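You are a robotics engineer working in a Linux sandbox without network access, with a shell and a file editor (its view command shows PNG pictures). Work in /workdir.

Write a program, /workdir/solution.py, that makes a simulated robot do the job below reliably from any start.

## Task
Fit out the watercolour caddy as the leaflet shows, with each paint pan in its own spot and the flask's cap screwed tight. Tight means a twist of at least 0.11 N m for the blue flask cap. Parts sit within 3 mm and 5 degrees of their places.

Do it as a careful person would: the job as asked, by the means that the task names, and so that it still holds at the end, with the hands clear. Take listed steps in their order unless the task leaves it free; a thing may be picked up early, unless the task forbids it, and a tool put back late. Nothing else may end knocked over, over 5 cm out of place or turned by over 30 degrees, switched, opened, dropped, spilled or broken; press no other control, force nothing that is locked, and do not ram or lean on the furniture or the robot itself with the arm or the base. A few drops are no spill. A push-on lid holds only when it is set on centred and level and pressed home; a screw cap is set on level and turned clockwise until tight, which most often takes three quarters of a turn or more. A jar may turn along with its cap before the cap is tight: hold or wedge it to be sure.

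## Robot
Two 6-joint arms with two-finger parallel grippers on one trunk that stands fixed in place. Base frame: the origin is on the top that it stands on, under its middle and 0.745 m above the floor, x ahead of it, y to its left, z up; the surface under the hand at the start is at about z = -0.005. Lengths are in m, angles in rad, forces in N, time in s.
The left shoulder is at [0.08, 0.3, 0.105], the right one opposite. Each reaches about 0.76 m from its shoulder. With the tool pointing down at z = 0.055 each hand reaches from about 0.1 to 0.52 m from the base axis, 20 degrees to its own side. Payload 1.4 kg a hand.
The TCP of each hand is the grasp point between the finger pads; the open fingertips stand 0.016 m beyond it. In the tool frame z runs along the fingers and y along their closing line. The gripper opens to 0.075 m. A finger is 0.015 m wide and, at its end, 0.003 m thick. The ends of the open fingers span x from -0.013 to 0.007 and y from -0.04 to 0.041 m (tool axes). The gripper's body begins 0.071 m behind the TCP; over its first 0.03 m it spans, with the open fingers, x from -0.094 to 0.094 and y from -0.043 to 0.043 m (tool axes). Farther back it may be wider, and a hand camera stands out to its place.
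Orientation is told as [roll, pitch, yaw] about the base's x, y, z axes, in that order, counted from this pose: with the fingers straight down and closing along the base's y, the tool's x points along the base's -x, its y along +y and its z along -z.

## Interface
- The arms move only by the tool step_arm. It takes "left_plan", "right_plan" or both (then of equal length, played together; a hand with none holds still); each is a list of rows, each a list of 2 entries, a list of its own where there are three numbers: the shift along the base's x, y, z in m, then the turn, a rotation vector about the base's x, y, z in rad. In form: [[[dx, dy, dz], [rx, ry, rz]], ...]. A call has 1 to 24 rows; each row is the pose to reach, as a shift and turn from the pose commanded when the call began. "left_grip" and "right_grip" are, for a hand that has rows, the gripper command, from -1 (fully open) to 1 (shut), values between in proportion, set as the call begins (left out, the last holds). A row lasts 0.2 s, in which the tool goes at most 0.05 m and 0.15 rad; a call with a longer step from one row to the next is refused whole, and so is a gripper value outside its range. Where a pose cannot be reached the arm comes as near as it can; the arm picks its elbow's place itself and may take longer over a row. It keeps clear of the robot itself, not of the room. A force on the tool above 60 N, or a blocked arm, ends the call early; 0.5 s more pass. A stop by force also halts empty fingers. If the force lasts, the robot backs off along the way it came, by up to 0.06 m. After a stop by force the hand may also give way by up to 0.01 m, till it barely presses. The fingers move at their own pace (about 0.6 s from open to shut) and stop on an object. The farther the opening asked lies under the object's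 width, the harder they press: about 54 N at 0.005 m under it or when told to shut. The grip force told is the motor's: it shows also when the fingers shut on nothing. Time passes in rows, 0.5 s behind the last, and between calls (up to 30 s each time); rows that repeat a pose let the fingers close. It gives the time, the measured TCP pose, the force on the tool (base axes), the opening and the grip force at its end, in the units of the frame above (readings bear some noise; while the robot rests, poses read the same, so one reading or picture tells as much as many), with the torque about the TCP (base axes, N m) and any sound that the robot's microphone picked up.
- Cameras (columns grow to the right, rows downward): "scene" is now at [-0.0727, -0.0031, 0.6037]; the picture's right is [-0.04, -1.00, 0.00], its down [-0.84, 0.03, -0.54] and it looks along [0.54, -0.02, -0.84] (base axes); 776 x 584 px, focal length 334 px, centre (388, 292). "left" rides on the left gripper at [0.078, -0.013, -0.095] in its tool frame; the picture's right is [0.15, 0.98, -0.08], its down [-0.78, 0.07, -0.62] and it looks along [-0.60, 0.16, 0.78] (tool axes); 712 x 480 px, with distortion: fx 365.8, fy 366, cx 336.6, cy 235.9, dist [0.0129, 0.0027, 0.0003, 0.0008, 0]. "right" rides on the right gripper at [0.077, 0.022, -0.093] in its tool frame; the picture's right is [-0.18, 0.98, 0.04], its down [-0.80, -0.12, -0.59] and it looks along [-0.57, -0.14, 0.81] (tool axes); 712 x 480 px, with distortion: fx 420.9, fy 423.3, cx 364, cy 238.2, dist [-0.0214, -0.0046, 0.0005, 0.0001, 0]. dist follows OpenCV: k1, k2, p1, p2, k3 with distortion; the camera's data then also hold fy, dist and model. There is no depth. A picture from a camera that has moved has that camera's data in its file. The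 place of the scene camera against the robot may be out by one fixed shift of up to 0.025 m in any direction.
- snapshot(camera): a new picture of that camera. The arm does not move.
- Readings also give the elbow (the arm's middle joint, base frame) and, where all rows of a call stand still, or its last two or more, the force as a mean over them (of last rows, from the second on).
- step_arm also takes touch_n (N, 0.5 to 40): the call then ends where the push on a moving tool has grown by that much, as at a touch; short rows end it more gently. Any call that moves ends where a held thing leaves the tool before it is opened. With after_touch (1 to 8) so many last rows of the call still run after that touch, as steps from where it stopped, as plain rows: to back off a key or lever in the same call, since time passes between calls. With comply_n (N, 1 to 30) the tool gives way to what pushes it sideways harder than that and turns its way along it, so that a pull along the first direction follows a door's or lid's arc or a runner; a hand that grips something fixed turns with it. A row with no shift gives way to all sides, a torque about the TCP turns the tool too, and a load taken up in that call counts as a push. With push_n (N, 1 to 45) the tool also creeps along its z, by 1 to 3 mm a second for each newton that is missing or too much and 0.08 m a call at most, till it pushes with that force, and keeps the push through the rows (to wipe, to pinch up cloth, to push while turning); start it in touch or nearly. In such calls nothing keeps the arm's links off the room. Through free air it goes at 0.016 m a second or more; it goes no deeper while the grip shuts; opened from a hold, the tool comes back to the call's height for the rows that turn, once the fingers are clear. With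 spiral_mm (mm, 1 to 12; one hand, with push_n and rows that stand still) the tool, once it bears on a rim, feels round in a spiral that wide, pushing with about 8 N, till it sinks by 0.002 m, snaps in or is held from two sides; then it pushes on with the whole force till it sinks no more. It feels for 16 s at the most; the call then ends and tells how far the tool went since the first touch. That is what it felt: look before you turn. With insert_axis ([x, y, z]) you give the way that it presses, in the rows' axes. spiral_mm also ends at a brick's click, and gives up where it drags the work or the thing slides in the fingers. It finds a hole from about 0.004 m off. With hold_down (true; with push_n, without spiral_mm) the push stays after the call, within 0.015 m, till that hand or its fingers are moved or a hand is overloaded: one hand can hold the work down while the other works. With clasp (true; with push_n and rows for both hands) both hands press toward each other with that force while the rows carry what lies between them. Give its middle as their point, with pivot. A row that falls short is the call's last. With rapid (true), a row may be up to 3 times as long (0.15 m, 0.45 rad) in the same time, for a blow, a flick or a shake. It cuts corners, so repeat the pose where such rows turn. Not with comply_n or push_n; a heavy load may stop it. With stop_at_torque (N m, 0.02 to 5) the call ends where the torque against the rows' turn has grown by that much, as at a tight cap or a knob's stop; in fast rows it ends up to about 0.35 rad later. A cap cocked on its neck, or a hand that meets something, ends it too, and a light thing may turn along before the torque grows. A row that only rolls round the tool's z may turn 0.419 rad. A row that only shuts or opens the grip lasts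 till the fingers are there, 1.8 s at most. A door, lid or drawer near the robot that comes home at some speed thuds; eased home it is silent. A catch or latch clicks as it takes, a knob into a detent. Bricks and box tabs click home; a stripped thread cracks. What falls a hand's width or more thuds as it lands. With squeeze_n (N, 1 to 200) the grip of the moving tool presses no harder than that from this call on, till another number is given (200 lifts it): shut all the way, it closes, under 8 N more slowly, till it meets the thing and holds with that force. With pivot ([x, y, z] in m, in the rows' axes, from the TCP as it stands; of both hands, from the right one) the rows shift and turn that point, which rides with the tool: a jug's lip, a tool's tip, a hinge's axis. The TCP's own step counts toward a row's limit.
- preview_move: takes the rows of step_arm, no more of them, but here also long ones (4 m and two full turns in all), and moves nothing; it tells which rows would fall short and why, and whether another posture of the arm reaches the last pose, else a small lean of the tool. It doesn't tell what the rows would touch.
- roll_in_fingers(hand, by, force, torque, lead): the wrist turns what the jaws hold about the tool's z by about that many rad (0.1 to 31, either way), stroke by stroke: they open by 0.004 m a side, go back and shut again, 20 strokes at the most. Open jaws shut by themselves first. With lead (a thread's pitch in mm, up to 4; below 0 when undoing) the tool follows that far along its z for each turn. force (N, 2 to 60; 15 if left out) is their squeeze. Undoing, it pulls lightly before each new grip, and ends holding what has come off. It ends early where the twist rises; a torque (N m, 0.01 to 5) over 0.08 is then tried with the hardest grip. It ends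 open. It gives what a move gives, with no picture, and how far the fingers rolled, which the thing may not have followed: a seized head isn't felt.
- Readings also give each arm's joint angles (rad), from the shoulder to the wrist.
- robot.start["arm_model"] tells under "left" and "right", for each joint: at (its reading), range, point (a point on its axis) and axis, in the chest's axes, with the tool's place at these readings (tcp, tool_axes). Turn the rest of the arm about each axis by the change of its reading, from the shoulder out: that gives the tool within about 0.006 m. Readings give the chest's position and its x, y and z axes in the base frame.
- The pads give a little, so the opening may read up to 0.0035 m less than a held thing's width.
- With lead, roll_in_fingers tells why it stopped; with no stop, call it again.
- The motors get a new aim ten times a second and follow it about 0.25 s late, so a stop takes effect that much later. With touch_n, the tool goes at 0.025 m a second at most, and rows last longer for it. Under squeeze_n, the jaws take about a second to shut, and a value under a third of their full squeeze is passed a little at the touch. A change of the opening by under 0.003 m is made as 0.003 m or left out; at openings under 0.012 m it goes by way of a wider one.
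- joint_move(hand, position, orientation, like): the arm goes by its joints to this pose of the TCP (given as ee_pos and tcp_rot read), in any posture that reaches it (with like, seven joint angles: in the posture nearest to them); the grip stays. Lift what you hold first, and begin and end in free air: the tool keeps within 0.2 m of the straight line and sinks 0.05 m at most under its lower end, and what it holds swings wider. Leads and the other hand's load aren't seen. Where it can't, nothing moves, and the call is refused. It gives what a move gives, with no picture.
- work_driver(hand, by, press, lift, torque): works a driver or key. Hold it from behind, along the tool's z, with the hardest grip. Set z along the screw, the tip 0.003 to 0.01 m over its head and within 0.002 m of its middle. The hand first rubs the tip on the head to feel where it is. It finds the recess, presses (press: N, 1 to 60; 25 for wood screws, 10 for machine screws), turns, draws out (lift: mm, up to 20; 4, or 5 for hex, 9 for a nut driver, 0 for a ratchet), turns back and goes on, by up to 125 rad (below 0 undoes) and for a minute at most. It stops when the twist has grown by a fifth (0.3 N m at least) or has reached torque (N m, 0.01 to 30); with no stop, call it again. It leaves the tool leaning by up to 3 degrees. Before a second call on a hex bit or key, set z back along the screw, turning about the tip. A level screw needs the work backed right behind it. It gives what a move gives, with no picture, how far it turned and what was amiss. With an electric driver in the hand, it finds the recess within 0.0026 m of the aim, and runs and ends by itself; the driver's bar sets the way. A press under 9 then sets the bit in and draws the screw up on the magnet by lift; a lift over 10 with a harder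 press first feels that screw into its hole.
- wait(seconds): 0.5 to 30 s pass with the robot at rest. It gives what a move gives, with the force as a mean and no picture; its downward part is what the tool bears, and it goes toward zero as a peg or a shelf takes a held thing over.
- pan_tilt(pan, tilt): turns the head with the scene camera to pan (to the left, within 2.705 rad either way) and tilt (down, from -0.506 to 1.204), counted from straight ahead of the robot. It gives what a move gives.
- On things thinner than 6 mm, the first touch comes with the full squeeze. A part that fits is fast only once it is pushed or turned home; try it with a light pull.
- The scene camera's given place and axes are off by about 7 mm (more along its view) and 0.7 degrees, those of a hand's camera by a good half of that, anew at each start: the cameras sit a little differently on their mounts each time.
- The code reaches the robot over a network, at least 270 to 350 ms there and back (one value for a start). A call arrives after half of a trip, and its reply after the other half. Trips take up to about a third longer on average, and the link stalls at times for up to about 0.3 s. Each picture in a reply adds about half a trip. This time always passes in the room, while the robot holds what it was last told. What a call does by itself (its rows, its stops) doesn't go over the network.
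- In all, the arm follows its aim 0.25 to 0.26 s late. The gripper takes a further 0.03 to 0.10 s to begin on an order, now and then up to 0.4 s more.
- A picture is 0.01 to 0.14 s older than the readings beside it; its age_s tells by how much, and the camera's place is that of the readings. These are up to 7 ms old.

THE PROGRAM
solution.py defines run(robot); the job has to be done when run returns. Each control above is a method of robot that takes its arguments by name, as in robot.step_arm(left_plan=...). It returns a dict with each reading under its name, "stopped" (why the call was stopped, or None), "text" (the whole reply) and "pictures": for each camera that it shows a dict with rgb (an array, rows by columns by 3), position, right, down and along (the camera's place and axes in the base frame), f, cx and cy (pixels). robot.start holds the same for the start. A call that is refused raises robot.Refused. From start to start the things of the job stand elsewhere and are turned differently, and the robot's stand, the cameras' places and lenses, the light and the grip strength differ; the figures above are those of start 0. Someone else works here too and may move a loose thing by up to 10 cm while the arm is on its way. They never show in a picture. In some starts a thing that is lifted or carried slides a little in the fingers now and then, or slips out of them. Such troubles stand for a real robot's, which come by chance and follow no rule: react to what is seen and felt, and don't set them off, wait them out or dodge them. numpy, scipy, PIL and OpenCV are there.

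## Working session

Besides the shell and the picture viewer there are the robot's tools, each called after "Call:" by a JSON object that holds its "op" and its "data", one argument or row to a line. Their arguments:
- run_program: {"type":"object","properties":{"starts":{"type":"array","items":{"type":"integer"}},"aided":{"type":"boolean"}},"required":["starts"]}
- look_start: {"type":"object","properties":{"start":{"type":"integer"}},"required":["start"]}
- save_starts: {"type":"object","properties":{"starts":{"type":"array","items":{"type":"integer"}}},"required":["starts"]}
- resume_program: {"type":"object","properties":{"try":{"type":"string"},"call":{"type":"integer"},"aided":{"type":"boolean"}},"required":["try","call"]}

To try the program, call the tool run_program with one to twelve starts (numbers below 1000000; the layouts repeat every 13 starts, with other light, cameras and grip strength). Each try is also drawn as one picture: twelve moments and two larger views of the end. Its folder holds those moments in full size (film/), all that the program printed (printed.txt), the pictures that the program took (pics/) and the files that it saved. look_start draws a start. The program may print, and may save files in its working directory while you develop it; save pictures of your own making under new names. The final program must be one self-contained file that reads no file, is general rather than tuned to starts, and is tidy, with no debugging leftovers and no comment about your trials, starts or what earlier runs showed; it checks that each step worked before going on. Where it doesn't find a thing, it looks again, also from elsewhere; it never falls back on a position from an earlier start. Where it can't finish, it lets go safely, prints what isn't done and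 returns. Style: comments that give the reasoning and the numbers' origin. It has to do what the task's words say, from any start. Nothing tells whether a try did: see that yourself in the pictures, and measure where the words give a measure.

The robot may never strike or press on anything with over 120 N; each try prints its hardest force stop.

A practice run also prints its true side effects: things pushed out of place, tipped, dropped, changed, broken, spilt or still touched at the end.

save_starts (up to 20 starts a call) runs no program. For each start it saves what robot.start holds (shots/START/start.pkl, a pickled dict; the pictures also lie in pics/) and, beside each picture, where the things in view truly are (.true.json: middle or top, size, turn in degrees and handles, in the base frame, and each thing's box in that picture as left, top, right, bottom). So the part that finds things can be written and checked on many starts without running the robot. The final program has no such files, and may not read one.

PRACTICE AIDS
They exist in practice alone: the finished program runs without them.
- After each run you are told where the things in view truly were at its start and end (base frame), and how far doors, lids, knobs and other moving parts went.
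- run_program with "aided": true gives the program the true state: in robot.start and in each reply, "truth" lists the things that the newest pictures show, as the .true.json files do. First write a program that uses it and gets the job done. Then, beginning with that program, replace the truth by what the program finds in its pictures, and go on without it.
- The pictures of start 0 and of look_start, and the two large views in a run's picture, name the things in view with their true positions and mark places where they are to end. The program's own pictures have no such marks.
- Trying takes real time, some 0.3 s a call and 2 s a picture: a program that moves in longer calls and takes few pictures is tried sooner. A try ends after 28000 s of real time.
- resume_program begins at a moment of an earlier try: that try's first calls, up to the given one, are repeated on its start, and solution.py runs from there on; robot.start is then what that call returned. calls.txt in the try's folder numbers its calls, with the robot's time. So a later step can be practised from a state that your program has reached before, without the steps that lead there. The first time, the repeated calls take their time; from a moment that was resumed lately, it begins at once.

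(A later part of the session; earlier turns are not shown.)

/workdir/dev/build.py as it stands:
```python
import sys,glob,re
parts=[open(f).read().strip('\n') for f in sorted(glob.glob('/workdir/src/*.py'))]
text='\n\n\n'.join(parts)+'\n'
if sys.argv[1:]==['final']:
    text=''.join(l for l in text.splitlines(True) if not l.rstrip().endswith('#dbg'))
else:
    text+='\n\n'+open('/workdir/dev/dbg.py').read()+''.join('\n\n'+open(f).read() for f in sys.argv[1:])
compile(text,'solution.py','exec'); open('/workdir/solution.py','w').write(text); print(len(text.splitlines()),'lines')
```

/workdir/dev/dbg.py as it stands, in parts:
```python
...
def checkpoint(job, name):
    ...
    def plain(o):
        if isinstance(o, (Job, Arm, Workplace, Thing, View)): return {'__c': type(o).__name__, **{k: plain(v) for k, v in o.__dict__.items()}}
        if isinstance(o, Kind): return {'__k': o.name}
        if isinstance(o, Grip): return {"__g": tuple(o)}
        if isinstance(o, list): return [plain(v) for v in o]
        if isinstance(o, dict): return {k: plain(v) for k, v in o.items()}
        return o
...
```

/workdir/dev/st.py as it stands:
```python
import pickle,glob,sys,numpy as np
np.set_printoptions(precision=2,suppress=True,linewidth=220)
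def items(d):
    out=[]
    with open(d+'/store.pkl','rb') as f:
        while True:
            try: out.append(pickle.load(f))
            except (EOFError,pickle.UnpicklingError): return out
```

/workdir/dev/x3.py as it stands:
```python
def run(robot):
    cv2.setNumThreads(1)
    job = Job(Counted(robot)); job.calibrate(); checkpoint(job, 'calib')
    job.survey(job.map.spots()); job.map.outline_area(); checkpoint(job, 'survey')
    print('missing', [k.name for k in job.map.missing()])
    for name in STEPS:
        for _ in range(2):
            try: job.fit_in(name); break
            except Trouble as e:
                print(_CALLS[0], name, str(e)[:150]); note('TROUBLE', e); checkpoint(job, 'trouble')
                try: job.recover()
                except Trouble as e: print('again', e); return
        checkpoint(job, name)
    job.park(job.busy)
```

```bash
cd /workdir && cat src/f_calib.py src/g_find.py
```

```text
# ---------------------------------------------------------------- calibration

def spot_caddy(view):
    """Pose and size of the caddy in a picture of the scene camera, or None."""
    plan = Plan(view, (0.33, 0.0), np.array([0.33, 0.6]), DECK * MM, 3 * MM)
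    places = [plan.match(scaled(CADDY_EDGES, size * MM), np.arange(-42, 43, 3) * DEG, 1, 0)[0] + (size,)
              for size in np.arange(0.9, 1.13, 0.05)]
    _, x, y, yaw, size = max(places)
    fit = Fit(view, scaled(CADDY_EDGES, size * MM), upright((x, y, 0), yaw), trust((10, 10, 5), (0.7, 0.7, 3)),
              reaches=(3, 2, 2))
    note('caddy in scene', np.round(max(places), 3), fit.quality, fit.seen)  #dbg
    return (upright(fit.pose[:3, 3] * (1, 1, 0), yaw_of(fit.pose)), size) if fit.quality > 0.4 else None


# Roll, lean, sideways lean, height and greatest reach of the calibration views. They differ enough
# for each joint's error to show by itself; the fingers stay above the tallest part.
STANCES = [(0.2, 0.5, 0.0, 0.15, 0.27), (0.7, 0.1, 0.2, 0.11, 0.42), (1.6, -0.2, 0.0, 0.12, 0.45),
           (1.5, 0.25, -0.25, 0.11, 0.32), (0.4, 0.3, -0.2, 0.11, 0.45), (0.0, 0.1, 0.2, 0.13, 0.36),
           (-0.5, 0.3, 0.2, 0.11, 0.27), (-0.9, 0.0, -0.2, 0.11, 0.42), (-1.6, -0.2, 0.0, 0.12, 0.45),
           (-1.5, 0.25, 0.25, 0.13, 0.34)]


def calibration_postures(arm, caddy):
    """For each stance, the joint angles from which most of the caddy shows."""
    marks = carry(caddy, CADDY_EDGES[::5, :3] * MM)
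    postures = []
    for roll, lean, side, height, reach in STANCES:
        choices = []
        for radius, bearing in grid(np.arange(reach, 0.17, -0.03), arm.bearing(caddy[:3, 3]) + np.arange(-0.6, 0.61, 0.1)):
            position = arm.base() + turn(Z * bearing) @ (radius, 0, height)
            q = arm.solve(pointing(position, bearing + roll, lean, side))
            if q is not None and -0.16 < carry(inverse(caddy), position)[0] < 0.09:
                choices.append((arm.would_see(q, marks).mean() + radius, q))
        if choices:
            postures.append(max(choices, key=lambda choice: choice[0])[1])
    return postures


def find_mount(arm, views):
    """Where the camera sits on the hand. In the mean of the views only the fingers stay sharp."""
    mean = copy(views[0])
    mean.image, mean.pose = sum(view.image for view in views) / len(views), arm.mount
    edges = finger_edges(arm.opening)
    # The mount is told to about 4 mm and 0.3 degrees.
    shifts = grid(np.arange(-12, 12.1), np.arange(-12, 12.1), np.arange(-12, 12.1, 3)) @ arm.mount[:3, :3].T
    start = likeliest(mean, edges, np.array([frame(shift * MM) for shift in shifts]), 2.0)[0]
    fit = Fit(mean, edges, np.eye(4), trust(5, 0.25), start=start, reaches=(6, 5, 4, 3, 2, 2))
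    note('mount', arm.side, (untwist(fit.pose) * 1e3).round(1), fit.quality)  #dbg
    if fit.quality < 0.6:
        raise Trouble(f'the {arm.side} camera does not show the fingers')
    return inverse(fit.pose) @ arm.mount


def find_caddy(view, edges, expected, blockers=()):
    """Fit the caddy in a hand's view that may be aimed wrongly by up to 10 degrees."""
    swings = grid(np.arange(-10, 10.1, 0.8), np.arange(-10, 10.1, 0.8), np.arange(-6, 6.1, 2)) * DEG
    in_camera = inverse(view.pose) @ expected
    poses = np.array([view.pose @ frame(rotation=turn(swing)) @ in_camera for swing in swings])
    fits = [Fit(view, edges, expected, trust(30, 6), blockers, start, (10, 8, 5, 3, 2, 2))
            for start in likeliest(view, edges, poses, 3.0, 4)]
    return max(fits, key=lambda fit: fit.quality * fit.count)


def fit_errors(sightings, caddy):
    """Set the arms' errors from sightings (arm, angles, fit, camera pose) of the caddy.

    Returns by what factor the caddy is larger than fitted (and so was farther away), and how many
    standard deviations each sighting is off.
    """
    arms = list(dict.fromkeys(sighting[0] for sighting in sightings))
    rows = []
    for arm, q, fit, camera in sightings:
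        seen = inverse(camera) @ fit.pose
        # Beside the fit's own error, the arm's model leaves 0.6 mm and 0.2 degrees at the tool.
        in_tool = arm.mount @ seen
        spread = np.array([untwist(inverse(in_tool) @ twist(step) @ in_tool)
                           for step in np.diag([0.6 * MM] * 3 + [0.2 * DEG] * 3)])
        covariance = spread.T @ spread + 2 * np.linalg.inv(fit.information + trust(30, 6))
        rows.append((arm, q, seen, np.linalg.inv(np.linalg.cholesky(covariance))))

    def misses(unknowns):
        for arm, own in zip(arms, unknowns[1:].reshape(len(arms), -1)):
            arm.errors = TYPICAL_ERRORS + own * ERROR_SPREAD
        growth = 1 + 0.05 * unknowns[0]
        return np.array([weight @ untwist(inverse(frame(seen[:3, 3] * growth, seen[:3, :3]))
                                          @ inverse(arm.tool(q) @ arm.mount) @ caddy)
                         for arm, q, seen, weight in rows])

    unknowns, trusted = np.zeros(1 + len(arms) * len(ERROR_SPREAD)), np.ones((len(rows), 1))
    for _ in range(3):
        unknowns = least_squares(lambda u: np.r_[(misses(u) * trusted).ravel(), u], unknowns, max_nfev=3).x
        wrong = np.sqrt((misses(unknowns) ** 2).mean(1, keepdims=True))
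        trusted = 1 / (1 + (wrong / 3) ** 2)
    note('calib', wrong.ravel().round(1), [(arm.errors * 1e3).round(0) for arm in arms])  #dbg
    return 1 + 0.05 * unknowns[0], wrong.ravel()


def sight_caddy(arm, caddy, size):
    """Look at the caddy from all stances and return the good sightings.

    A first round finds it by a wide search wherever that is unmistakable; with the errors that
    follow from those, the second round knows where to expect it in every picture.
    """
    views = []
    for q in calibration_postures(arm, caddy):
        arm.move([q])
        views.append((arm.q, arm.snapshot()))
    arm.mount = find_mount(arm, [view for _, view in views])
    edges, growth = scaled(CADDY_EDGES, size * MM), 1.0
    for first_round in (True, False):
        sightings = []
        for q, view in views:
            view.pose = arm.tool(q) @ arm.mount
            hide_hand(view, arm.tool(q), arm.opening)
            expected = frame(view.pose[:3, 3] + (caddy[:3, 3] - view.pose[:3, 3]) / growth, caddy[:3, :3])
            fit = (find_caddy(view, edges, expected) if first_round
                   else Fit(view, edges, expected, trust(30, 6), reaches=(10, 8, 5, 3, 2, 2)))
            note('sight', arm.side, fit.quality, fit.seen, (difference(expected, fit.pose) * 1e3).round(0))  #dbg
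            if fit.quality > 0.65 and fit.seen > 0.15:
                sightings.append((arm, q, fit, view.pose))
        if len(sightings) < (1 if first_round else 5):
            raise Trouble(f'the {arm.side} camera did not see the caddy well enough')
        growth = fit_errors(sightings, caddy)[0]
    return sightings
# ---------------------------------------------------------------- finding parts

# How well a calibrated arm knows the pose of a standing part: searched for, or seen before.
STANDING = trust((15, 15, 2), (0.7, 0.7, 20))
KNOWN = trust((4, 4, 2), (0.7, 0.7, 3))
NEARBY = offsets((np.arange(-9, 9.1, 1.5), np.arange(-9, 9.1, 1.5), 0), (0, 0, (-3, -1.5, 0, 1.5, 3)))
# Red, green and blue of each paint as a share of the pan's white shell, seen without glare.
PAINTS = {'yellow': (1.1, 1.0, 0.26), 'orange': (1.06, 0.63, 0.26), 'red': (0.91, 0.33, 0.28),
          'pink': (0.99, 0.64, 0.86), 'purple': (0.54, 0.34, 0.79), 'blue': (0.28, 0.4, 0.86),
          'teal': (0.27, 0.74, 0.8), 'green': (0.37, 0.67, 0.34), 'beige': (0.96, 0.82, 0.5),
          'brown': (0.56, 0.38, 0.3), 'grey': (0.59, 0.67, 0.76), 'black': (0.3, 0.3, 0.31)}
# How a part's top differs from what is round it (the brush's handle from its ferrule), as weights
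# on log red, green and blue; and about half of the least difference that was measured.
COLOUR_MARKS = {'rack': ((-1, -1, -1), 0.7), 'cup': ((-1, -1, -1), 0.6), 'cap': ((-1, 0, 1), 0.2),
                'eraser': ((1, -1, 0), 0.04), 'brush': ((1, -1, 0), 0.15)}
# The leaflet's foot is at least this far beyond the caddy's middle. It leans back by 30 degrees.
LEAFLET = 0.2
GAZE_RADIUS = 0.16


def gaze(camera):
    """The middle of what a hand camera shows of the board. The fingers fill its lower corners."""
    ray = camera[:3, :3] @ (0, -0.3, 1)
    return camera[:3, 3] - ray * camera[2, 3] / ray[2]


def candidates(view, kind, centre, half, count, yaws=None):
    """Rough poses at which a part's outline lies on picture edges, near `centre` and at its height."""
    cell = (2.5 if kind.box.max() > 0.1 else 1.5) * MM
    if yaws is None:
        # Between two yaws the ends move by about two cells.
        yaws = np.arange(0, min(kind.period, np.pi) or 1e-3, 4 * cell / kind.box[:2].max())
    plan = Plan(view, centre, half + kind.box[:2].max() * 0.6, centre[2] + kind.level, cell)
    poses = [upright((x, y, centre[2]), yaw) for score, x, y, yaw in plan.match(kind.outline, yaws, count, 12 * MM, half)
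             if score > 0.22]
    if kind.period > np.pi:
        poses = [pose @ upright(Y * shift * MM, yaw) for pose in poses for yaw in (0, np.pi) for shift in (-4, 0, 4)]
    return poses


def colour_at(view, points):
    """Median log colour at those of the points that show."""
    pixels = view.project(points)
    pixels = pixels[view.shows(pixels)]
    return np.log(np.median(view.colours(pixels), 0) + 10) if len(pixels) else np.full(3, np.nan)


def colour_fits(view, kind, pose):
    if kind.name not in COLOUR_MARKS:
        return True
    own = kind.sole() * 0.8 + Z * kind.level
    other = ring(NOWHERE, 1, 'foot')[:, :3] * (0.7 * kind.box + 12 * MM)
    if kind.name == 'brush':
        own, other = (grid([0], np.linspace(*span, 9), [6]) * kind.unit for span in ((-33, 20), (-58, -43)))
    weights, least = COLOUR_MARKS[kind.name]
    return (colour_at(view, carry(pose, own)) - colour_at(view, carry(pose, other))) @ weights > least


def merit(view, kind, fit):
    """How sure one picture makes it that the part is at the fitted pose, from 0 to 1."""
    return fit.quality * min(1, 0.3 + fit.seen) * (1 if colour_fits(view, kind, fit.pose) else 0.7)


def same_place(kind, a, b, shift, angle):
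    turned = abs(wrapped(yaw_of(a) - yaw_of(b), kind.period)) if kind.period else 0
    return np.linalg.norm(a[:2, 3] - b[:2, 3]) < shift and turned < angle


class Thing:
    """A part, by what is known of it."""

    def __init__(self, kind, pose):
        self.kind, self.pose, self.name, self.seated, self.colours = kind, pose, kind.name, False, []

    def solids(self):
        return self.kind.solids(self.pose)

    def sample_colour(self, view, fit):
        if self.kind.name == 'pan' and fit.quality > 0.6 and fit.seen > 0.7:
            paint = colour_at(view, carry(fit.pose, self.kind.sole() * 0.65 + Z * self.kind.level))
            shell = view.project(carry(fit.pose, rim(14.7 * Z, (30.9, 19.9), 1.5)[:, :3] * self.kind.unit))
            white = np.log(np.percentile(view.colours(shell), 80, axis=0) + 10)
            self.colours.append((view.side, paint, white))


class Workplace:
    """The map: where the caddy and the parts are."""

    def __init__(self, caddy, size):
        self.caddy = self.board = caddy
        self.leaflet = Solid(caddy @ frame((LEAFLET, -0.4, 0), turn(-Y * 60 * DEG)), np.array([0.6, 0.52, 0]))
        self.unit = size * MM
        self.kinds = {name: Kind(name, self.unit) for name in Kind.TABLE}
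        self.things, self.area, self.eyes = [], None, []  # eyes: where the camera has searched from

    def seat(self, name):
        return self.caddy @ frame(SEATS[name] * self.unit)

    def caddy_solids(self):
        return [Solid(self.caddy @ frame(np.r_[centre, 0] * self.unit), np.array(size) * self.unit)
                for centre, size in CADDY_SOLIDS]

    def part_solids(self, *without):
        return [solid for thing in self.things if thing not in without for solid in thing.solids()]

    def solids_near(self, pose, reach, *without):
        return [solid for solid in [self.leaflet] + self.caddy_solids() + self.part_solids(*without)
                if solid.distance(pose[None, :3, 3])[0] < reach]

    def spots(self):
        """Points all over the board beside and behind the caddy."""
        spots = carry(self.board, grid(np.arange(-0.09, 0.18, 0.05), np.arange(-0.8, 0.8, 0.05), [0]))
        return spots[(np.abs(spots[:, 1]) < 0.51) & (self.caddy_solids()[0].distance(spots) > 0.01)]

    def outline_area(self):
        """Note the part of the board that things stand on."""
        corners = grid((-105, 105), (-140, 140), [0]) * self.unit
        points = [carry(self.caddy, corners)] + [carry(thing.pose, thing.kind.sole()) for thing in self.things]
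        self.area = cv2.convexHull(np.vstack(points)[:, :2].astype(np.float32))

    def missing(self):
        return [kind for kind in self.kinds.values() if sum(thing.kind is kind for thing in self.things) < kind.count]

    def has_room(self, kind, pose):
        """Whether a part could stand there, beside what is known and in front of the leaflet."""
        core = carry(pose, kind.sole() * 0.8 + Z * 5 * MM)
        return (clearance(core, self.caddy_solids() + self.part_solids()) > -2 * MM
                and carry(inverse(self.board), pose[:3, 3])[0] < LEAFLET)

    def guesses(self, view):
        """(merit, kind, pose) of whatever looks like one of the missing parts in a view."""
        for kind in self.missing():
            # The brush lies on a rest.
            level = Z * (5 * MM if kind.name == 'brush' else 0)
            poses = candidates(view, kind, gaze(view.pose) + level, GAZE_RADIUS, 20)
            for pose in [pose for pose in poses if self.has_room(kind, pose)][:{'pan': 9, 'brush': 12}.get(kind.name, 3)]:
                fit = Fit(view, kind.edges, pose, STANDING)
                yield merit(view, kind, fit), kind, fit.pose

    def identify(self, views, guesses):
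        """Enter those guesses in the map that hold in several views and take up free room."""
        tried = []
        for worth, kind, pose in sorted(guesses, key=lambda guess: -guess[0]):
            if worth < 0.5 or any(thing.kind is kind and same_place(kind, thing.pose, pose, 5 * MM, 8 * DEG)
                                  for _, thing in tried):
                continue
            thing, merits = Thing(kind, pose), [0.4, 0.4]
            for view in views:
                if view.shows(view.project(carry(pose, kind.outline[:, :3]))).mean() > 0.4:
                    fit = Fit(view, kind.edges, pose, KNOWN, reaches=(8, 5, 3, 2))
                    merits.append(merit(view, kind, fit))
                    thing.sample_colour(view, fit)
            thing.merits = np.sort(merits[2:])[::-1]  #dbg
            tried.append((np.sort(merits)[-3:].mean(), thing))
        for worth, thing in sorted(tried, key=lambda entry: -entry[0]):
            free = self.has_room(thing.kind, thing.pose)
            if worth > 0.5 and free: note('guess', thing.name, worth, thing.merits[:6], 'free' * bool(free), 'TAKEN' * bool(free and worth > .62 and thing.kind in self.missing()), (carry(inverse(self.board), thing.pose[:3, 3]) * 1e3).round(1), round(yaw_of(thing.pose) / DEG))  #dbg
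            if free and worth > 0.62 and thing.kind in self.missing():
                self.things.append(thing)
        self.name_pans()

    def name_pans(self):
        """Share out the colours among the loose pans. Glare only adds white, so a pan's darkest view counts."""
        pans = [thing for thing in self.things if thing.colours]
        loose = [pan for pan in pans if not pan.seated]
        names = [name for name in PAINTS if not any(pan.seated and pan.name == f'{name} pan' for pan in pans)]
        white = lambda camera: np.median([shell for pan in pans for side, _, shell in pan.colours if side == camera], 0)
        costs = np.zeros((len(loose), len(names)))
        for row, pan in zip(costs, loose):
            colour = min((np.exp(paint - white(side)) for side, paint, _ in pan.colours), key=min)
            miss = colour - [PAINTS[name] for name in names]
            # Shade changes the brightness more than the hue, so brightness counts half.
            row[:] = ((miss - 0.5 * miss.mean(1, keepdims=True)) ** 2).sum(1)
        for row, column in zip(*linear_sum_assignment(costs)):
            loose[row].name = f'{names[column]} pan'

    def track(self, view, thing):
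        """Correct a loose part's pose from a close view. Returns the fit."""
        fit = search(view, thing.kind.edges, thing.pose, KNOWN, self.part_solids(thing), NEARBY)
        note('track', thing.name, fit.quality, fit.seen, (difference(thing.pose, fit.pose) * 1e3).round(1))  #dbg
        if fit.quality > 0.5 and fit.seen > 0.3:
            thing.pose = upright(fit.pose[:3, 3], yaw_of(fit.pose))
            thing.sample_colour(view, fit)
        return fit

    def track_caddy(self, view):
        """The caddy's pose as this view shows it, by its own edges and those of the parts in it."""
        seated = [thing for thing in self.things if thing.seated]
        empty = [edges for name, edges in POCKET_EDGES.items() if all(thing.name != name for thing in seated)]
        models = [(None, scaled(np.vstack([DECK_EDGES] + empty), self.unit))]
        for thing in seated:
            above_rim = thing.kind.edges[:, 2] > thing.kind.depth + MM
            models.append((thing, moved(thing.kind.edges[above_rim], inverse(self.caddy) @ thing.pose)))
        edges = np.vstack([model[Trace(view, model, self.caddy, self.part_solids(owner)).index] for owner, model in models])
        fit = search(view, edges, self.caddy, trust((5, 5, 2.5), (0.8, 0.8, 3)), (), NEARBY)
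        note('caddy', fit.quality, fit.count, (difference(self.caddy, fit.pose) * 1e3).round(1))  #dbg
        if fit.quality < 0.45 or fit.count < 30:
            raise Trouble('the caddy is not where it was')
        self.move_caddy(upright(fit.pose[:3, 3] * (1, 1, 0), yaw_of(fit.pose)))
        return fit.pose

    def move_caddy(self, pose):
        for thing in self.things:
            if thing.seated:
                thing.pose = pose @ inverse(self.caddy) @ thing.pose
        self.caddy = pose
```

```bash
cd /workdir && cat src/h_plan.py src/i_job.py; cat dev/u.py dev/ed.py
```

```text
# ---------------------------------------------------------------- choosing how to take and set a part

# `tool` is the tool's pose in the part's frame, `width` what lies between the fingers.
Grip = namedtuple('Grip', 'tool width cost')
# An arm holding a part at `pose`; `gap` is how far each open finger stands off the part there.
Stance = namedtuple('Stance', 'cost arm grip pose gap')
HOVER = 28 * MM  # the hand comes and goes straight over this height at least
TAKING_GAPS, LEAVING_GAPS = np.array([6, 4.5, 3, 2]) * MM, np.array([4, 2.5]) * MM


def by_cost(options):
    return sorted(filter(None, options), key=lambda option: option[0])


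def grips(kind):
    """Ways to hold a part across two opposite sides. A tool that leans about that line reaches elsewhere."""
    for quarter in range(round(kind.period / (90 * DEG)) or 1):
        width = kind.box[1 - quarter % 2]
        for lean in (0, 0.25, -0.25, 0.5, -0.5) if width < FULL_OPENING - 12 * MM else ():
            # The fingertips are 7 mm wide to either side; the lower corner keeps its height.
            tips = pointing(Z * (kind.tips + 7 * MM * abs(np.sin(lean))), quarter * 90 * DEG, lean)
            yield Grip(tips @ frame(-TIP * Z), width, 10 * lean ** 2)


def stance(arm, kind, poses, grip, solids, gaps):
    """The cheapest stance at any of the poses, or None. Room of 3 mm or a leeway of 0.06 rad cost 1 each."""
    options = []
    for pose in poses if np.linalg.norm(poses[0][:3, 3] - arm.base()) < 0.6 else ():
        tool = pose @ grip.tool
        q = arm.solve(tool)
        above = None if q is None else arm.solve(nudged(tool, HOVER * Z), q)
        if above is not None:
            # What the part stands in or on is always close under the fingertips; 5 mm higher it is not.
            room, gap = max((min(gap, clearance(carry(tool, hand_points(grip.width + 2 * gap)) + 5 * MM * Z, solids)), gap)
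                            for gap in gaps)
            leeway = min(arm.leeway(q), arm.leeway(above))
            if room > 0.8 * MM:
                options.append(Stance(grip.cost + (3 * MM / room) ** 2 + 0.06 / leeway, arm, grip, pose, gap))
    return min(options, key=lambda option: option.cost, default=None)


class Planner:
    """Plans the way of one part on the present map."""

    def __init__(self, workplace, arms, thing):
        self.map, self.arms, self.thing, self.kind = workplace, arms, thing, thing.kind

    def stance(self, arm, pose, grip, gaps, like=None):
        """The best stance for the part at this pose; with `like`, turned much as in that one."""
        poses = [twin for twin in self.kind.twins(pose) if like is None or abs(yaw_of(inverse(like) @ twin)) < 20 * DEG]
        return poses and stance(arm, self.kind, poses, grip, self.map.solids_near(pose, 0.12, self.thing), gaps)

    def free_places(self):
        """Poses with 20 mm of free board all round, first those that both arms reach best.

        They lie among the places where things first stood, for only there is surely board.
        """
        spots = [spot for spot in grid(np.arange(0.1, 0.5, 0.02), np.arange(-0.5, 0.5, 0.02), [0])
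                 if cv2.pointPolygonTest(self.map.area, tuple(spot[:2]), True) > 0.02]
        solids = self.map.caddy_solids() + self.map.part_solids(self.thing)
        for spot in sorted(spots, key=lambda spot: max(np.linalg.norm(spot - arm.base()) for arm in self.arms)):
            for yaw in np.arange(0, self.kind.period or 1e-3, 15 * DEG) if clearance(spot[None], solids) > 0.02 else ():
                sole = carry(upright(spot, yaw), self.kind.sole())
                if clearance(sole, solids) > 0.02 and all(cv2.pointPolygonTest(self.map.area, tuple(point[:2]), False) > 0
                                                          for point in sole[[0, -1]]):
                    yield upright(spot, yaw)

    def stopover(self, arm, grip, onward=None):
        """A stance to put the part down on the board, where the stance `onward` can take over."""
        options = []
        for pose in self.free_places():
            put = self.stance(arm, pose, grip, LEAVING_GAPS)
            take = put and (self.stance(onward.arm, pose, onward.grip, TAKING_GAPS) if onward else put)
            if take:
                options.append((put.cost + take.cost, put))
            if len(options) == 12:
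                break
        return by_cost(options)[0][1] if options else None

    def route(self, seat):
        """Stances to take the part and to set it, and whether the second is the seat or a stopover."""
        takes, sets, direct = [], [], []
        for arm in self.arms:
            for grip in grips(self.kind):
                takes.append(self.stance(arm, self.thing.pose, grip, TAKING_GAPS))
                # The cap is turned by the wrist's last joint, so it must not lean in the fingers.
                sets.append(None if self.kind.name == 'cap' and grip.cost else self.stance(arm, seat, grip, LEAVING_GAPS))
                if takes[-1] and sets[-1]:
                    direct.append((takes[-1].cost + sets[-1].cost, takes[-1], sets[-1], True))
        # A stopover allows another arm and another grip at the seat, for the price of handling twice.
        relayed = [(take.cost + put.cost + 2.5, take, put, False) for take in by_cost(takes)[:2] for put in by_cost(sets)[:2]]
        for _, take, put, final in by_cost(direct + relayed):
            put = put if final else self.stopover(take.arm, take.grip, put)
            if put:
                return take, put, final
        raise Trouble(f'no arm can take the {self.thing.name} to its seat')
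# ---------------------------------------------------------------- the job

SQUEEZE = 25
IN_HAND = trust((2, 0.7, 2), (0.7, 2, 0.7))
SLIPS = offsets((np.arange(-6, 6.1), 0, np.arange(-6, 6.1)), (0, np.arange(-12, 12.1, 3), 0))


class Job:
    def __init__(self, robot):
        self.robot, self.arms = robot, [Arm(robot, side) for side in ('left', 'right')]
        self.map, self.busy = None, None
        self.load, self.grip, self.held = None, None, None  # the part in hand, its grip and its pose in the tool

    # -------------------------------------------------- getting about

    def park(self, arm):
        bearing = 60 * DEG * np.sign(arm.base()[1])
        self.travel(arm, arm.solve(pointing(arm.base() + turn(Z * bearing) @ (0.2, 0, 0.13), bearing)))
        self.busy = None

    def travel(self, arm, goal, **options):
        """Go up, across above everything on the board, and down. The other arm makes way first."""
        if self.busy not in (None, arm):
            self.park(self.busy)
        self.busy = arm
        # Until all is found, reckon with the flask on top of the caddy.
        tallest = (max(solid.top() for solid in self.map.caddy_solids() + self.map.part_solids(self.load))
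                   if self.map and not self.map.missing() else 0.085)
        height = tallest + 18 * MM + TIP + (self.load.kind.tips if self.load else 0)
        corners = [arm.raised(q, height - arm.tool(q)[2, 3]) for q in (arm.q, goal)]
        if min(arm.leeway(q) for q in np.linspace(*corners, 12)[1:-1]) < -0.01:
            # The camera would swing through the arm's foot, so the hand turns farther out.
            bearing = -np.mean(corners, 0)[0]
            corners.insert(1, arm.solve(pointing(arm.base() + turn(Z * bearing) @ (0.24, 0, height), bearing)))
        arm.move(corners + [goal], **options)

    # -------------------------------------------------- looking

    def calibrate(self):
        for arm in self.arms:
            self.park(arm)
        self.robot.pan_tilt(pan=0.0, tilt=1.0)
        caddy, size = spot_caddy(View(self.robot.snapshot(camera='scene')['pictures']['scene']))
        self.truth0 = self.robot.truth  #dbg
        sightings = []
        for arm in self.arms:
            sightings += sight_caddy(arm, caddy, size)
            self.park(arm)
        self.map = Workplace(caddy, size * fit_errors(sightings, caddy)[0])

    def lookouts(self):
        """Postures all over the board, with the fingers above the tallest part and clear of the leaflet."""
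        for arm in self.arms:
            for radius, roll, lean in grid(np.arange(0.16, 0.5, 0.05), np.arange(-1.5, 1.6, 0.75), (-0.2, 0.05, 0.3)):
                ahead = arm.solve(pointing(arm.base() + (radius, 0, 0.122), roll, lean))
                for swing in np.arange(-1.5, 1.5, 0.05 / radius) if ahead is not None else ():
                    q = ahead + swing * np.eye(6)[0]
                    tool = arm.tool(q)
                    if (tool[0, 3] > 0.16 and tool[1, 3] * np.sign(arm.base()[1]) > -0.05
                            and carry(inverse(self.map.board), tool[:3, 3])[0] < LEAFLET - 0.04):
                        yield arm, q

    def look_at(self, spots, times):
        """Take as few pictures as show each spot that many times, from new places each time."""
        postures = list(self.lookouts())
        cameras = np.array([arm.tool(q) @ arm.mount for arm, q in postures])
        marks = spots[:, None] + np.vstack([grid((-15, 15), (-15, 15), [10]), 50 * Z]) * MM
        shown = np.array([arm.would_see(q, marks.reshape(-1, 3)).reshape(len(spots), -1).all(1)
                          & (np.linalg.norm(spots - gaze(camera), axis=1) < GAZE_RADIUS - 0.015)
                          for (arm, q), camera in zip(postures, cameras)])
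        # Of two views that show the same, the nearer is better.
        worth = shown / np.linalg.norm(spots - cameras[:, None, :3, 3], axis=2)
        for eye in self.map.eyes:
            worth[np.linalg.norm(cameras[:, :3, 3] - eye, axis=1) < 0.04] *= 0.8
        wanted, chosen = np.full(len(spots), times), []
        while (worth @ wanted).max() > 0:
            chosen.append((worth @ wanted).argmax())
            wanted = (wanted - shown[chosen[-1]]).clip(0)
            self.map.eyes.append(cameras[chosen[-1], :3, 3])
            worth[np.linalg.norm(cameras[:, :3, 3] - self.map.eyes[-1], axis=1) < 0.05] = 0
        views = []
        while chosen:
            chosen.sort(key=lambda i: (postures[i][0] is self.busy, -np.abs(postures[i][1] - postures[i][0].q).sum()))
            arm, q = postures[chosen.pop()]
            self.travel(arm, q, opening=FULL_OPENING)
            views.append(arm.look())
        return views

    def survey(self, spots):
        """Look for the missing parts at these spots. A second round passes over what the first has found."""
        TAG[0] = 'survey'  #dbg
        views = self.look_at(spots, 3)
        for _ in range(2):
            self.map.identify(views, [guess for view in views for guess in self.map.guesses(view)])

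    # -------------------------------------------------- taking and setting

    def hover(self, stance, thing):
        """Go above a stance, high enough to clear all around by 12 mm, and take a picture."""
        arm, tool = stance.arm, stance.pose @ stance.grip.tool
        points = carry(tool, hand_points(stance.grip.width if self.load else FULL_OPENING))
        if self.load:
            points = np.vstack([points, carry(stance.pose, thing.kind.sole())])
        solids = self.map.solids_near(stance.pose, 0.15, self.load)
        rise = HOVER
        while clearance(points + rise * Z, solids) < 12 * MM:
            rise += 2 * MM
        self.travel(arm, arm.raised(arm.solve(tool), rise), opening=None if self.load else FULL_OPENING)
        return arm.look()

    def take(self, thing, stance):
        arm, grip, kind = stance.arm, stance.grip, thing.kind
        TAG[0] = 'take ' + thing.name  #dbg
        view = self.hover(stance, thing)
        fit = self.map.track(view, thing)
        if fit.quality < 0.5:
            raise Trouble(f'the {thing.name} is not where it was')
        for other in self.map.things:
            if other is not thing and not other.seated and clearance(thing.pose[None, :3, 3], other.solids()) < 0.045:
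                self.map.track(view, other)
        stance = Planner(self.map, self.arms, thing).stance(arm, thing.pose, grip, TAKING_GAPS, stance.pose)
        if not stance:
            raise Trouble(f'there is no room for the fingers at the {thing.name}')
        tool = stance.pose @ grip.tool
        arm.settle(nudged(tool, Z * (kind.box[2] - kind.tips + 6 * MM)), opening=grip.width + 2 * stance.gap)
        for _ in range(2):
            arm.move(arm.through([tool]), 0.008, free=False)
            if abs(arm.tool()[2, 3] - tool[2, 3]) < 1.5 * MM:
                break
        if arm.tool()[2, 3] - tool[2, 3] > 3 * MM:
            raise Trouble(f'the fingers did not get down beside the {thing.name}')
        arm.relax(0, squeeze_n=SQUEEZE)
        if not -4.5 * MM < arm.opening - grip.width < 2 * MM:
            raise Trouble(f'the fingers did not close on the {thing.name}')
        # The fingers centre and square the part; along them it stays where it stood.
        stray = untwist(inverse(arm.tool()) @ tool) * (1, 0, 1, 0, 1, 0)
        note('stray', thing.name, (stray * 1e3).round(1), 'gap', stance.gap, 'cost', stance.cost, 'dw %.1f' % ((arm.opening - grip.width) * 1e3))  #dbg
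        self.load, self.grip, self.held = thing, grip, twist(stray) @ inverse(grip.tool)

    def release(self, gap):
        arm = self.busy
        arm.relax()
        arm.relax(self.grip.width + 2 * gap)
        self.load = None
        arm.move([arm.raised(arm.q, rise * HOVER) for rise in (0.5, 1.3)], 0.015)

    def sight_load(self, view):
        """Measure how the part lies in the fingers now."""
        tool = self.busy.tool()
        fit = search(view, moved(self.load.kind.edges, self.held), tool, IN_HAND, (), SLIPS)
        note('held', self.load.name, fit.quality, fit.seen, (untwist(inverse(tool) @ fit.pose) * 1e3).round(1))  #dbg
        if fit.quality > 0.4:
            self.held = inverse(tool) @ fit.pose @ self.held
        self.load.pose = tool @ self.held

    def sight_seat(self, view, stance, name):
        """Measure the part and its seat in one picture, so that the camera's errors cancel."""
        self.sight_load(view)
        seat, period = self.map.track_caddy(view) @ frame(SEATS[name] * self.map.unit), self.load.kind.period
        # The turn about the vertical that was planned among the part's twins.
        turned = yaw_of(inverse(seat) @ stance.pose)
        return seat @ upright(NOWHERE, turned - (wrapped(turned, period) if period else 0))

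    def set_down(self, stance):
        arm, thing = stance.arm, self.load
        TAG[0] = 'down ' + thing.name  #dbg
        self.sight_load(self.hover(stance, thing))
        tool = stance.pose @ inverse(self.held)
        arm.move(arm.through([nudged(tool, height * MM * Z) for height in (10, -3)]), 0.008, free=False)
        self.release(stance.gap)
        thing.pose = stance.pose

    def way_in(self, seat, corner):
        """Tool poses that lead the part into its pocket by one corner, given by its signs in the caddy.

        A pocket leaves 0.6 mm a side, and the arm is good to about 2 mm. So the part comes down
        tilted and 2.5 mm short, with that corner 4 mm lower. The soft arm then draws the corner against
        the pocket's walls, levels the part and presses it down, each with about 4 N.
        """
        kind = self.load.kind
        toward = seat[:3, :3].T @ self.map.caddy[:3, :3] @ (*corner, 0) * (1, 1, 0)
        low_point = toward * kind.box / 2 * (1 if kind.period else np.sqrt(0.5))
        tilt = np.cross(Z, toward * 4 * MM / kind.box)
        # Row, and there: mm toward the corner, mm over the rim, share of the tilt.
        keys = np.array([(0, -2.5, 4, 1), (3, -2.5, -4.5, 1), (7, 5.5, -5, 1), (12, 4, -6, 0), (15, 1, -kind.depth / MM - 3, 0)])
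        rows = np.array([np.interp(np.arange(16), keys[:, 0], column) for column in keys.T[1:]]).T
        return [seat @ frame(low_point + (toward * ahead + Z * height) * MM, turn(tilt * share)) @ frame(-low_point)
                @ inverse(self.held) for ahead, height, share in rows]

    def insert(self, stance, name):
        arm, thing = stance.arm, self.load
        TAG[0] = 'insert ' + name  #dbg
        seat = self.sight_seat(self.hover(stance, thing), stance, name)
        corners = [(0, 0)] if name in ('cap', 'brush') else [(1, 1), (-1, 1), (1, -1), (-1, -1)]
        leeways = [arm.solve(nudged(self.way_in(seat, corner)[0], 5 * MM * Z), arm.q) for corner in corners]
        corners = [corner for corner, q in zip(corners, leeways) if q is not None and arm.leeway(q) > 0.02]
        for corner, share in zip(corners * 3, (0.45, 0.55, 0.7)):
            arm.settle(self.way_in(seat, corner)[0])
            seat = self.sight_seat(arm.look(), stance, name)
            way = self.way_in(seat, corner)
            if np.linalg.norm(difference(arm.tool(), way[0])[:2]) > 1.5 * MM:
                arm.settle(way[0])
            arm.play(arm.through(way[1:]), free=False)
            left = (inverse(seat) @ arm.tool() @ self.held)[2, 3]
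            note('PRESSED', name, corner, (untwist(inverse(seat) @ arm.tool() @ self.held) * 1e3).round(1), arm.force)  #dbg
            if left < share * thing.kind.depth or name == 'cap':
                return
            arm.move([arm.raised(arm.q, thing.kind.depth - left + 8 * MM)], 0.008)
        raise Trouble(f'the {name} did not go in')

    def screw(self):
        arm = self.busy
        for _ in range(3):
            reply = self.robot.roll_in_fingers(hand=arm.side, by=12, force=20, torque=0.16, lead=2)
            arm.read(reply)
            note('ROLLED', arm.motors, arm.opening, (arm.tool() @ self.held)[:3, 3] - self.map.seat('cap')[:3, 3], {k: v for k, v in reply.items() if not k.startswith(('left', 'right', 'text', 'chest', 'truth'))})
            break
        arm.lose_aim()

    def check(self, thing, name):
        arm, kind = self.busy, thing.kind
        arm.relax(FULL_OPENING)
        thing.pose, thing.name = self.map.seat(name), name
        TAG[0] = 'check ' + name  #dbg
        view = arm.look()
        seat = self.map.track_caddy(view) @ frame(SEATS[name] * self.map.unit)
        fit = search(view, kind.edges[kind.edges[:, 2] > kind.depth * (kind.name not in ('brush', 'cap'))], seat, trust((4, 4, 1), (1, 1, 3)), self.map.part_solids(thing), NEARBY)
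        note('SEATED', name, fit.quality, fit.seen, (untwist(inverse(seat) @ fit.pose) * 1e3).round(1), true_offset(self, name))
        thing.pose, thing.seated = self.map.seat(name), True

    def fit_in(self, name):
        thing = min((thing for thing in self.map.things if not thing.seated and thing.name in (name, name.split()[-1])),
                    key=lambda thing: np.linalg.norm(thing.pose[:3, 3] - self.map.seat(name)[:3, 3]), default=None)
        if thing is None:
            raise Trouble(f'the {name} has not been found')
        self.target = thing
        for _ in range(3):
            take, put, final = Planner(self.map, self.arms, thing).route(self.map.seat(name))
            note('ROUTE', name, take.arm.side, final, take.cost, put.cost, take.grip.cost, take.grip.width)  #dbg
            self.take(thing, take)
            if final:
                self.insert(put, name)
                if name == 'cap':
                    checkpoint(self, 'cap on')
                    self.screw()
                self.release(put.gap)
                return self.check(thing, name)
            self.set_down(put)

    def recover(self):
        arm, thing = self.busy, self.target
        if self.load and arm.opening > self.grip.width - 4.5 * MM:
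            arm.relax()
        if self.load and arm.opening > self.grip.width - 4.5 * MM:
            return self.set_down(Planner(self.map, self.arms, thing).stopover(arm, self.grip))
        where = (arm.tool() if self.load else thing.pose)[:3, 3] * (1, 1, 0)
        self.load = None
        arm.relax(arm.opening + 5 * MM)
        if thing in self.map.things:
            self.map.things.remove(thing)
        spots = self.map.spots()
        self.survey(np.vstack([where, spots[np.linalg.norm(spots - where, axis=1) < 0.11]]))
# offline helpers: loads src + dbg into this namespace
import sys,glob,pickle,os
sys.path.insert(0,'/workdir/dev')
for f in sorted(glob.glob('/workdir/src/*.py'))+['/workdir/dev/dbg.py']: exec(compile(open(f).read(),f,'exec'))
from st import items
def store(*a): pass
def unpack(p): return dict(p,rgb=cv2.imdecode(p['rgb'],1))
def views(d):
    out=[]
    for it in items(d):
        if it[1]=='calib': cal=it[2:]
        if it[1]=='view':
            v=View(unpack(it[8])); v.pose=it[4]; hide_hand(v,it[5],it[6]); v.tag=it[3]; v.truth=it[7]; v.call=it[0]; v.tool=it[5]; v.side=it[2]; v.opening=it[6]; out.append(v)
    return cal,out
def crop(v,c,r,things=(),size=300):
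    px=v.project(np.array(c)); k=size/(2*r*v.focal[0]/np.linalg.norm(v.pose[:3,3]-c))
    A=np.array([[k,0,size/2-k*px[0]],[0,k,size/2-k*px[1]]]); im=cv2.warpAffine(v.image[:,:,::-1].astype(np.uint8),A,(size,size),flags=cv2.INTER_CUBIC)
    for E,T,*col in things:
      for p in Trace(v,E,T).pixels: cv2.circle(im,tuple(((A@np.r_[p,1])*16).astype(int)),16,col[0] if col else (0,255,0),-1,cv2.LINE_AA,4)
    return np.ascontiguousarray(im[::-1,::-1])
def label(im,t): cv2.putText(im,t,(3,14),0,.45,(0,0,0),3); cv2.putText(im,t,(3,14),0,.45,(0,255,255),1); return im
def sheet(ims,cols=6,out='/workdir/v/a.jpg'):
    ims=list(ims)
    while len(ims)%cols: ims.append(ims[0]*0)
    cv2.imwrite(out,np.vstack([np.hstack(ims[i:i+cols]) for i in range(0,len(ims),cols)]),[1,88])

def load(d,check,tag=None):
    its=items(d); st=[it for it in its if it[1]=='check' and it[2]==check][0]
    job=revive(st[3],None); out=[]
    for it in its:
        if it[1]=='view' and (tag is None or (tag(it) if callable(tag) else it[3]==tag)): out.append(mkview(it))
    return job,out
def mkview(it):
    v=View(unpack(it[8])); v.pose=it[4]; hide_hand(v,it[5],it[6]); v.tag=it[3]; v.truth=it[7]; v.call=it[0]; v.tool=it[5]; v.side=it[2]; v.opening=it[6]; return v
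def sub(f,a,b,n=1):
    f='/workdir/src/'+f; s=open(f).read(); assert a in s,(f,a); open(f,'w').write(s.replace(a,b) if n==0 else s.replace(a,b,n))
def between(f,a,b,new):
    f='/workdir/src/'+f; s=open(f).read(); i=s.index(a); j=s.index(b,i) if b else len(s); open(f,'w').write(s[:i]+new+s[j:])
```

```bash
cd /workdir && sed -i 's/(Job, Arm, Workplace, Thing, View))/(Job, Arm, Workplace, Thing, View, Solid))/' dev/dbg.py && python3 dev/build.py dev/x3.py
```

```text
1528 lines
```

Call:
{"op": "run_program", "data": {
  "starts": [52],
  "aided": true
}}

```text
start 52: the program ran to its end; ended at 1125 s after 507 calls; force stops 0; side effects: wj paints flask is still touched; picture: runs/015_start52/film.png
truly, at the start (base frame, m): walnut watercolour caddy middle [0.305, 0.12, 0.024], turned -97.0 degrees; black pan rack middle [0.453, 0.102, 0.015], turned 83.0 degrees; black pan rack middle [0.409, -0.26, 0.015], turned 83.0 degrees; yellow paint pan middle [0.245, -0.165, 0.015], turned -11.0 degrees; orange paint pan middle [0.41, 0.376, 0.015], turned 71.0 degrees; red paint pan middle [0.336, 0.383, 0.015], turned 143.0 degrees; pink paint pan middle [0.347, -0.268, 0.015], turned -104.0 degrees; purple paint pan middle [0.299, -0.222, 0.015], turned 65.0 degrees; blue paint pan middle [0.289, 0.304, 0.015], turned -61.0 degrees; teal paint pan middle [0.355, 0.334, 0.015], turned 69.0 degrees; green paint pan middle [0.301, -0.181, 0.015], turned -101.0 degrees; beige paint pan middle [0.284, 0.4, 0.015], turned -34.0 degrees; brown paint pan middle [0.407, 0.331, 0.015], turned -109.0 degrees; grey paint pan middle [0.245, -0.22, 0.015], turned -29.0 degrees; black paint pan middle [0.365, -0.184, 0.015], turned 65.0 degrees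; square water flask middle [0.337, -0.334, 0.04], turned -154.0 degrees
truly, at the end (base frame, m): walnut watercolour caddy middle [0.305, 0.12, 0.024], turned -97.0 degrees; black pan rack middle [0.326, 0.165, 0.029], turned -97.0 degrees; beige paint pan middle [0.327, 0.178, 0.04], turned 83.0 degrees; brown paint pan middle [0.324, 0.152, 0.04], turned 83.0 degrees; grey paint pan middle [0.321, 0.125, 0.04], turned -97.0 degrees; black paint pan middle [0.317, 0.098, 0.04], turned 83.0 degrees; square water flask middle [0.215, -0.07, 0.04], turned -165.0 degrees; small rinsing cup middle [0.38, -0.393, 0.026], turned 53.0 degrees; twin mixing dish middle [0.216, -0.395, 0.016], turned -31.0 degrees; pink block eraser middle [0.313, -0.415, 0.016], turned -99.0 degrees; blue flask cap middle [0.215, -0.069, 0.073], turned 34.0 degrees; watercolour parts board middle [0.326, 0.002, 0.007], turned -97.0 degrees; blue painting t-shirt middle [0.593, 0.06, 0.03], its own corners (two of the hem, then the upper outer ends) [[0.672, 0.046, -0.003], [0.595, 0.037, -0.004], [0.588, 0.16, -0.004], [0.644, -0.02, -0.002]], the middle of its top edge [0.508, 0.123, -0.004], 17% lying open; watercolour leaflet middle [0.557, -0.293, 0.128], turned -95.0 degrees
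missing []
503 cap the left arm was stopped: stopped in row 1 (left hand): the held thing left the tool; the commanded pose is now the measured one
again the left arm was stopped: it fell short
```

```bash
cd /workdir && grep -E "ROUTE|PRESSED|SEATED|ROLLED|TEXT|TROUBLE|STOP|CHECKPOINT" runs/015_start52/notes.txt | cut -c1-330 | head -100
```

```text
[44] CHECKPOINT calib cpu 6 t 94
[108] CHECKPOINT survey cpu 50 t 223
[108] ROUTE far rack left True 0.603 0.767 0 0.041
[122] PRESSED far rack (1, 1) [  0.8  -0.8   1.7 -21.7  -3.    2.5] [0.5 0.3 5.9]
[127] SEATED far rack 0.659 0.78 [ 0.1 -0.9  1.1 -1.7  2.5  1.7] ('TRUE', array([-0.3,  0.2, -0.4]), 0)
[127] CHECKPOINT far rack cpu 51 t 286
[127] ROUTE near rack right False 0.422 0.706 0 0.041
[143] ROUTE near rack left True 1.313 0.747 0 0.041
[155] PRESSED near rack (1, 1) [ 0.2  0.2 -0.8 16.2 -3.1  4. ] [-0.5 -0.2  5.7]
[160] SEATED near rack 0.881 0.776 [ 0.3  0.5  0.2 -5.   0.5  2.3] ('TRUE', array([-0.1,  1. , -0.4]), 0)
[160] CHECKPOINT near rack cpu 53 t 355
[160] ROUTE yellow pan left True 1.167 1.304 0.625 0.022
[171] PRESSED yellow pan (1, 1) [-1.1  0.2 -0.7 -7.  -1.7  1.8] [-1.1  0.3  4.1]
[176] SEATED yellow pan 0.979 1.0 [-0.6  0.2  0.5 -1.3 17.3 -2.5] ('TRUE', array([ 0.5,  0.8, -0.7]), 0)
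[176] CHECKPOINT yellow pan cpu 54 t 386
[176] ROUTE orange pan left True 0.461 0.793 0 0.033
[186] PRESSED orange pan (1, 1) [ 0.2  1.  -0.1 -7.5 -5.1  2.5] [-0.2  0.   5.5]
[191] SEATED orange pan 0.866 1.0 [ 0.2 -0.  -0.2  8.4 -1.   4.9] ('TRUE', array([ 0.8,  0.4, -0.7]), 0)
[191] CHECKPOINT orange pan cpu 54 t 414
[191] ROUTE red pan left True 0.403 0.796 0 0.033
[203] PRESSED red pan (1, 1) [  0.6  -0.8   3.6 -18.   -9.1   1.6] [-1.3  0.4  4.9]
[207] PRESSED red pan (-1, 1) [  1.7  -0.6   4.7 -22.5 -23.3  -2.1] [ 0.1 -1.   5.5]
[213] PRESSED red pan (1, -1) [ 0.3 -1.1 -0.1 -1.9 -6.4 -4.2] [0.2 1.8 5.3]
[218] SEATED red pan 0.837 1.0 [ 0.1 -0.7  0.3  6.6  0.3 -0.1] ('TRUE', array([ 0.1, -0.1, -0.7]), 0)
[218] CHECKPOINT red pan cpu 55 t 466
[218] ROUTE pink pan right False 0.388 0.705 0 0.033
[231] ROUTE pink pan left True 0.461 0.8 0 0.033
[247] PRESSED pink pan (1, 1) [  4.   -1.1   6.  -24.  -20.4   5. ] [-1.3  0.6  6.6]
[253] PRESSED pink pan (-1, 1) [  0.7   0.3   0.8 -17.8 -15.   -2.3] [-0.1 -0.9  5. ]
[258] SEATED pink pan 0.839 1.0 [ 0.  -0.1 -0.3  7.3 -1.2  6. ] ('TRUE', array([ 0.3,  0.5, -0.7]), 0)
[258] CHECKPOINT pink pan cpu 56 t 554
[258] ROUTE purple pan right False 0.384 0.705 0 0.033
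[271] ROUTE purple pan left True 0.461 0.878 0 0.033
[287] PRESSED purple pan (1, 1) [ 1.1  1.  -1.4 -8.9 -6.4 -0.3] [-0.2  1.   5. ]
[292] SEATED purple pan 0.837 1.0 [ 0.4 -0.3  0.3  4.2 -1.3  6.4] ('TRUE', array([ 0.7, -0.8, -0.7]), 0)
[292] CHECKPOINT purple pan cpu 57 t 632
[292] ROUTE blue pan left True 0.392 0.938 0 0.033
[306] PRESSED blue pan (1, 1) [-1.  -0.7 -1.   3.7  4.2  2.6] [ 0.5 -1.   3.7]
[311] SEATED blue pan 0.838 1.0 [ 0.2  0.2  0.3 -4.4 -4.   0.8] ('TRUE', array([ 0.8,  0.8, -0.7]), 0)
[311] CHECKPOINT blue pan cpu 57 t 667
[311] ROUTE teal pan left True 0.413 0.781 0 0.022
[321] PRESSED teal pan (1, 1) [  0.7   0.   -0.1 -12.  -10.    2.1] [-1.2  0.2  6.8]
[326] SEATED teal pan 0.995 1.0 [ 0.  -0.3  0.3 -2.1  1.9 -2.7] ('TRUE', array([-0.2,  0.5, -0.7]), 0)
[326] CHECKPOINT teal pan cpu 58 t 694
[326] ROUTE green pan right False 0.387 0.705 0 0.033
[339] ROUTE green pan left True 0.461 0.758 0 0.033
[352] PRESSED green pan (1, 1) [ 0.4  0.  -3.2 -6.4 -3.9 -1.6] [-0.1  2.6  5.3]
[357] SEATED green pan 0.885 1.0 [ 0.3 -0.4 -0.   5.1  0.8 -5.2] ('TRUE', array([ 0.2, -0.8, -0.7]), 0)
[357] CHECKPOINT green pan cpu 59 t 768
[357] ROUTE beige pan left True 0.392 0.759 0 0.033
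[370] PRESSED beige pan (1, 1) [  1.3  -2.4   5.8 -29.9 -14.5  -2.9] [0.5 0.4 8.9]
[374] PRESSED beige pan (-1, 1) [ -0.4   0.4  -0.3 -14.6 -11.8  -7.1] [-0.2  1.2  7.6]
[379] SEATED beige pan 0.892 1.0 [-0.8  0.4 -0.1  8.   0.8 -6.5] ('TRUE', array([-0.7,  0.7, -0.7]), 0)
[379] CHECKPOINT beige pan cpu 60 t 811
[379] ROUTE brown pan left True 0.44 0.775 0 0.033
[395] PRESSED brown pan (1, 1) [-2.1 -0.5 -1.3  9.6  3.3  2.9] [-0.9 -1.7  4. ]
[400] SEATED brown pan 0.838 1.0 [ 0.1 -0.  -0.3 -3.2 -1.7 -4.6] ('TRUE', array([ 0.6,  0.4, -0.7]), 0)
[400] CHECKPOINT brown pan cpu 60 t 848
[400] ROUTE grey pan right False 0.386 0.698 0 0.022
[415] ROUTE grey pan left True 0.505 0.786 0 0.033
[427] PRESSED grey pan (1, 1) [-0.4 -0.   0.2 14.7  2.7 -2.1] [-0.2 -0.8  4.5]
[432] SEATED grey pan 0.836 1.0 [-0.7 -0.2 -0.1 -2.5 -1.  -4.2] ('TRUE', array([-0.2,  0.9, -0.7]), 0)
[432] CHECKPOINT grey pan cpu 61 t 919
[432] ROUTE black pan right True 0.978 1.455 0.625 0.033
[451] PRESSED black pan (-1, 1) [-2.1 -0.1 -1.6 -2.2 -1.4 -2.2] [-0.6 -1.3  2.9]
[456] SEATED black pan 0.984 1.0 [ -0.5   0.7  -0.9 -27.   -0.9  -2.3] ('TRUE', array([-0.9,  0.4, -0.7]), 0)
[456] CHECKPOINT black pan cpu 62 t 965
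[456] ROUTE flask right True 0.974 1.36 0.625 0.035
[471] PRESSED flask (1, 1) [  1.9  -1.   -1.4  -9.5 -13.4  -0.7] [ 0.9 -1.7  5.7]
[476] SEATED flask 0.657 1.0 [ -0.6  -1.6   1.   21.    8.2 -16.4] ('TRUE', array([ 0.5,  0.7, -1.2]), 0)
[476] CHECKPOINT flask cpu 62 t 1000
[476] ROUTE cap right False 0.381 0.694 0 0.027
[487] ROUTE cap left True 0.452 2.325 0 0.027
[500] PRESSED cap (0, 0) [-1.1 -0.1  2.9 20.5 15.3 -0.9] [-0.2 -0.2  7.6]
[500] CHECKPOINT cap on cpu 64 t 1056
[501] TEXT fingers rolled: 0.297
[501] TEXT strokes: 3
[501] TEXT stopped: the twist at the wrist rose to the torque asked for
[501] ROLLED [ 0.798  0.702  1.082  1.396  1.52  -0.901] 0.075 [-0.001 -0.001 -0.014] {'stopped': 'the twist at the wrist rose to the torque asked for', 'time_s': 1111.8, 'head pan, tilt': [0.002, 1.0], 'fingers rolled': 0.297, 'strokes': 3, 'pictures': {}}
[503] TEXT stopped in row 1 (left hand): the held thing left the tool; the commanded pose is now the measured one
[503] STOP left stopped in row 1 (left hand): the held thing left the tool; the commanded pose is now the measured one
[503] TROUBLE the left arm was stopped: stopped in row 1 (left hand): the held thing left the tool; the commanded pose is now the measured one
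[503] CHECKPOINT trouble cpu 64 t 1116
```

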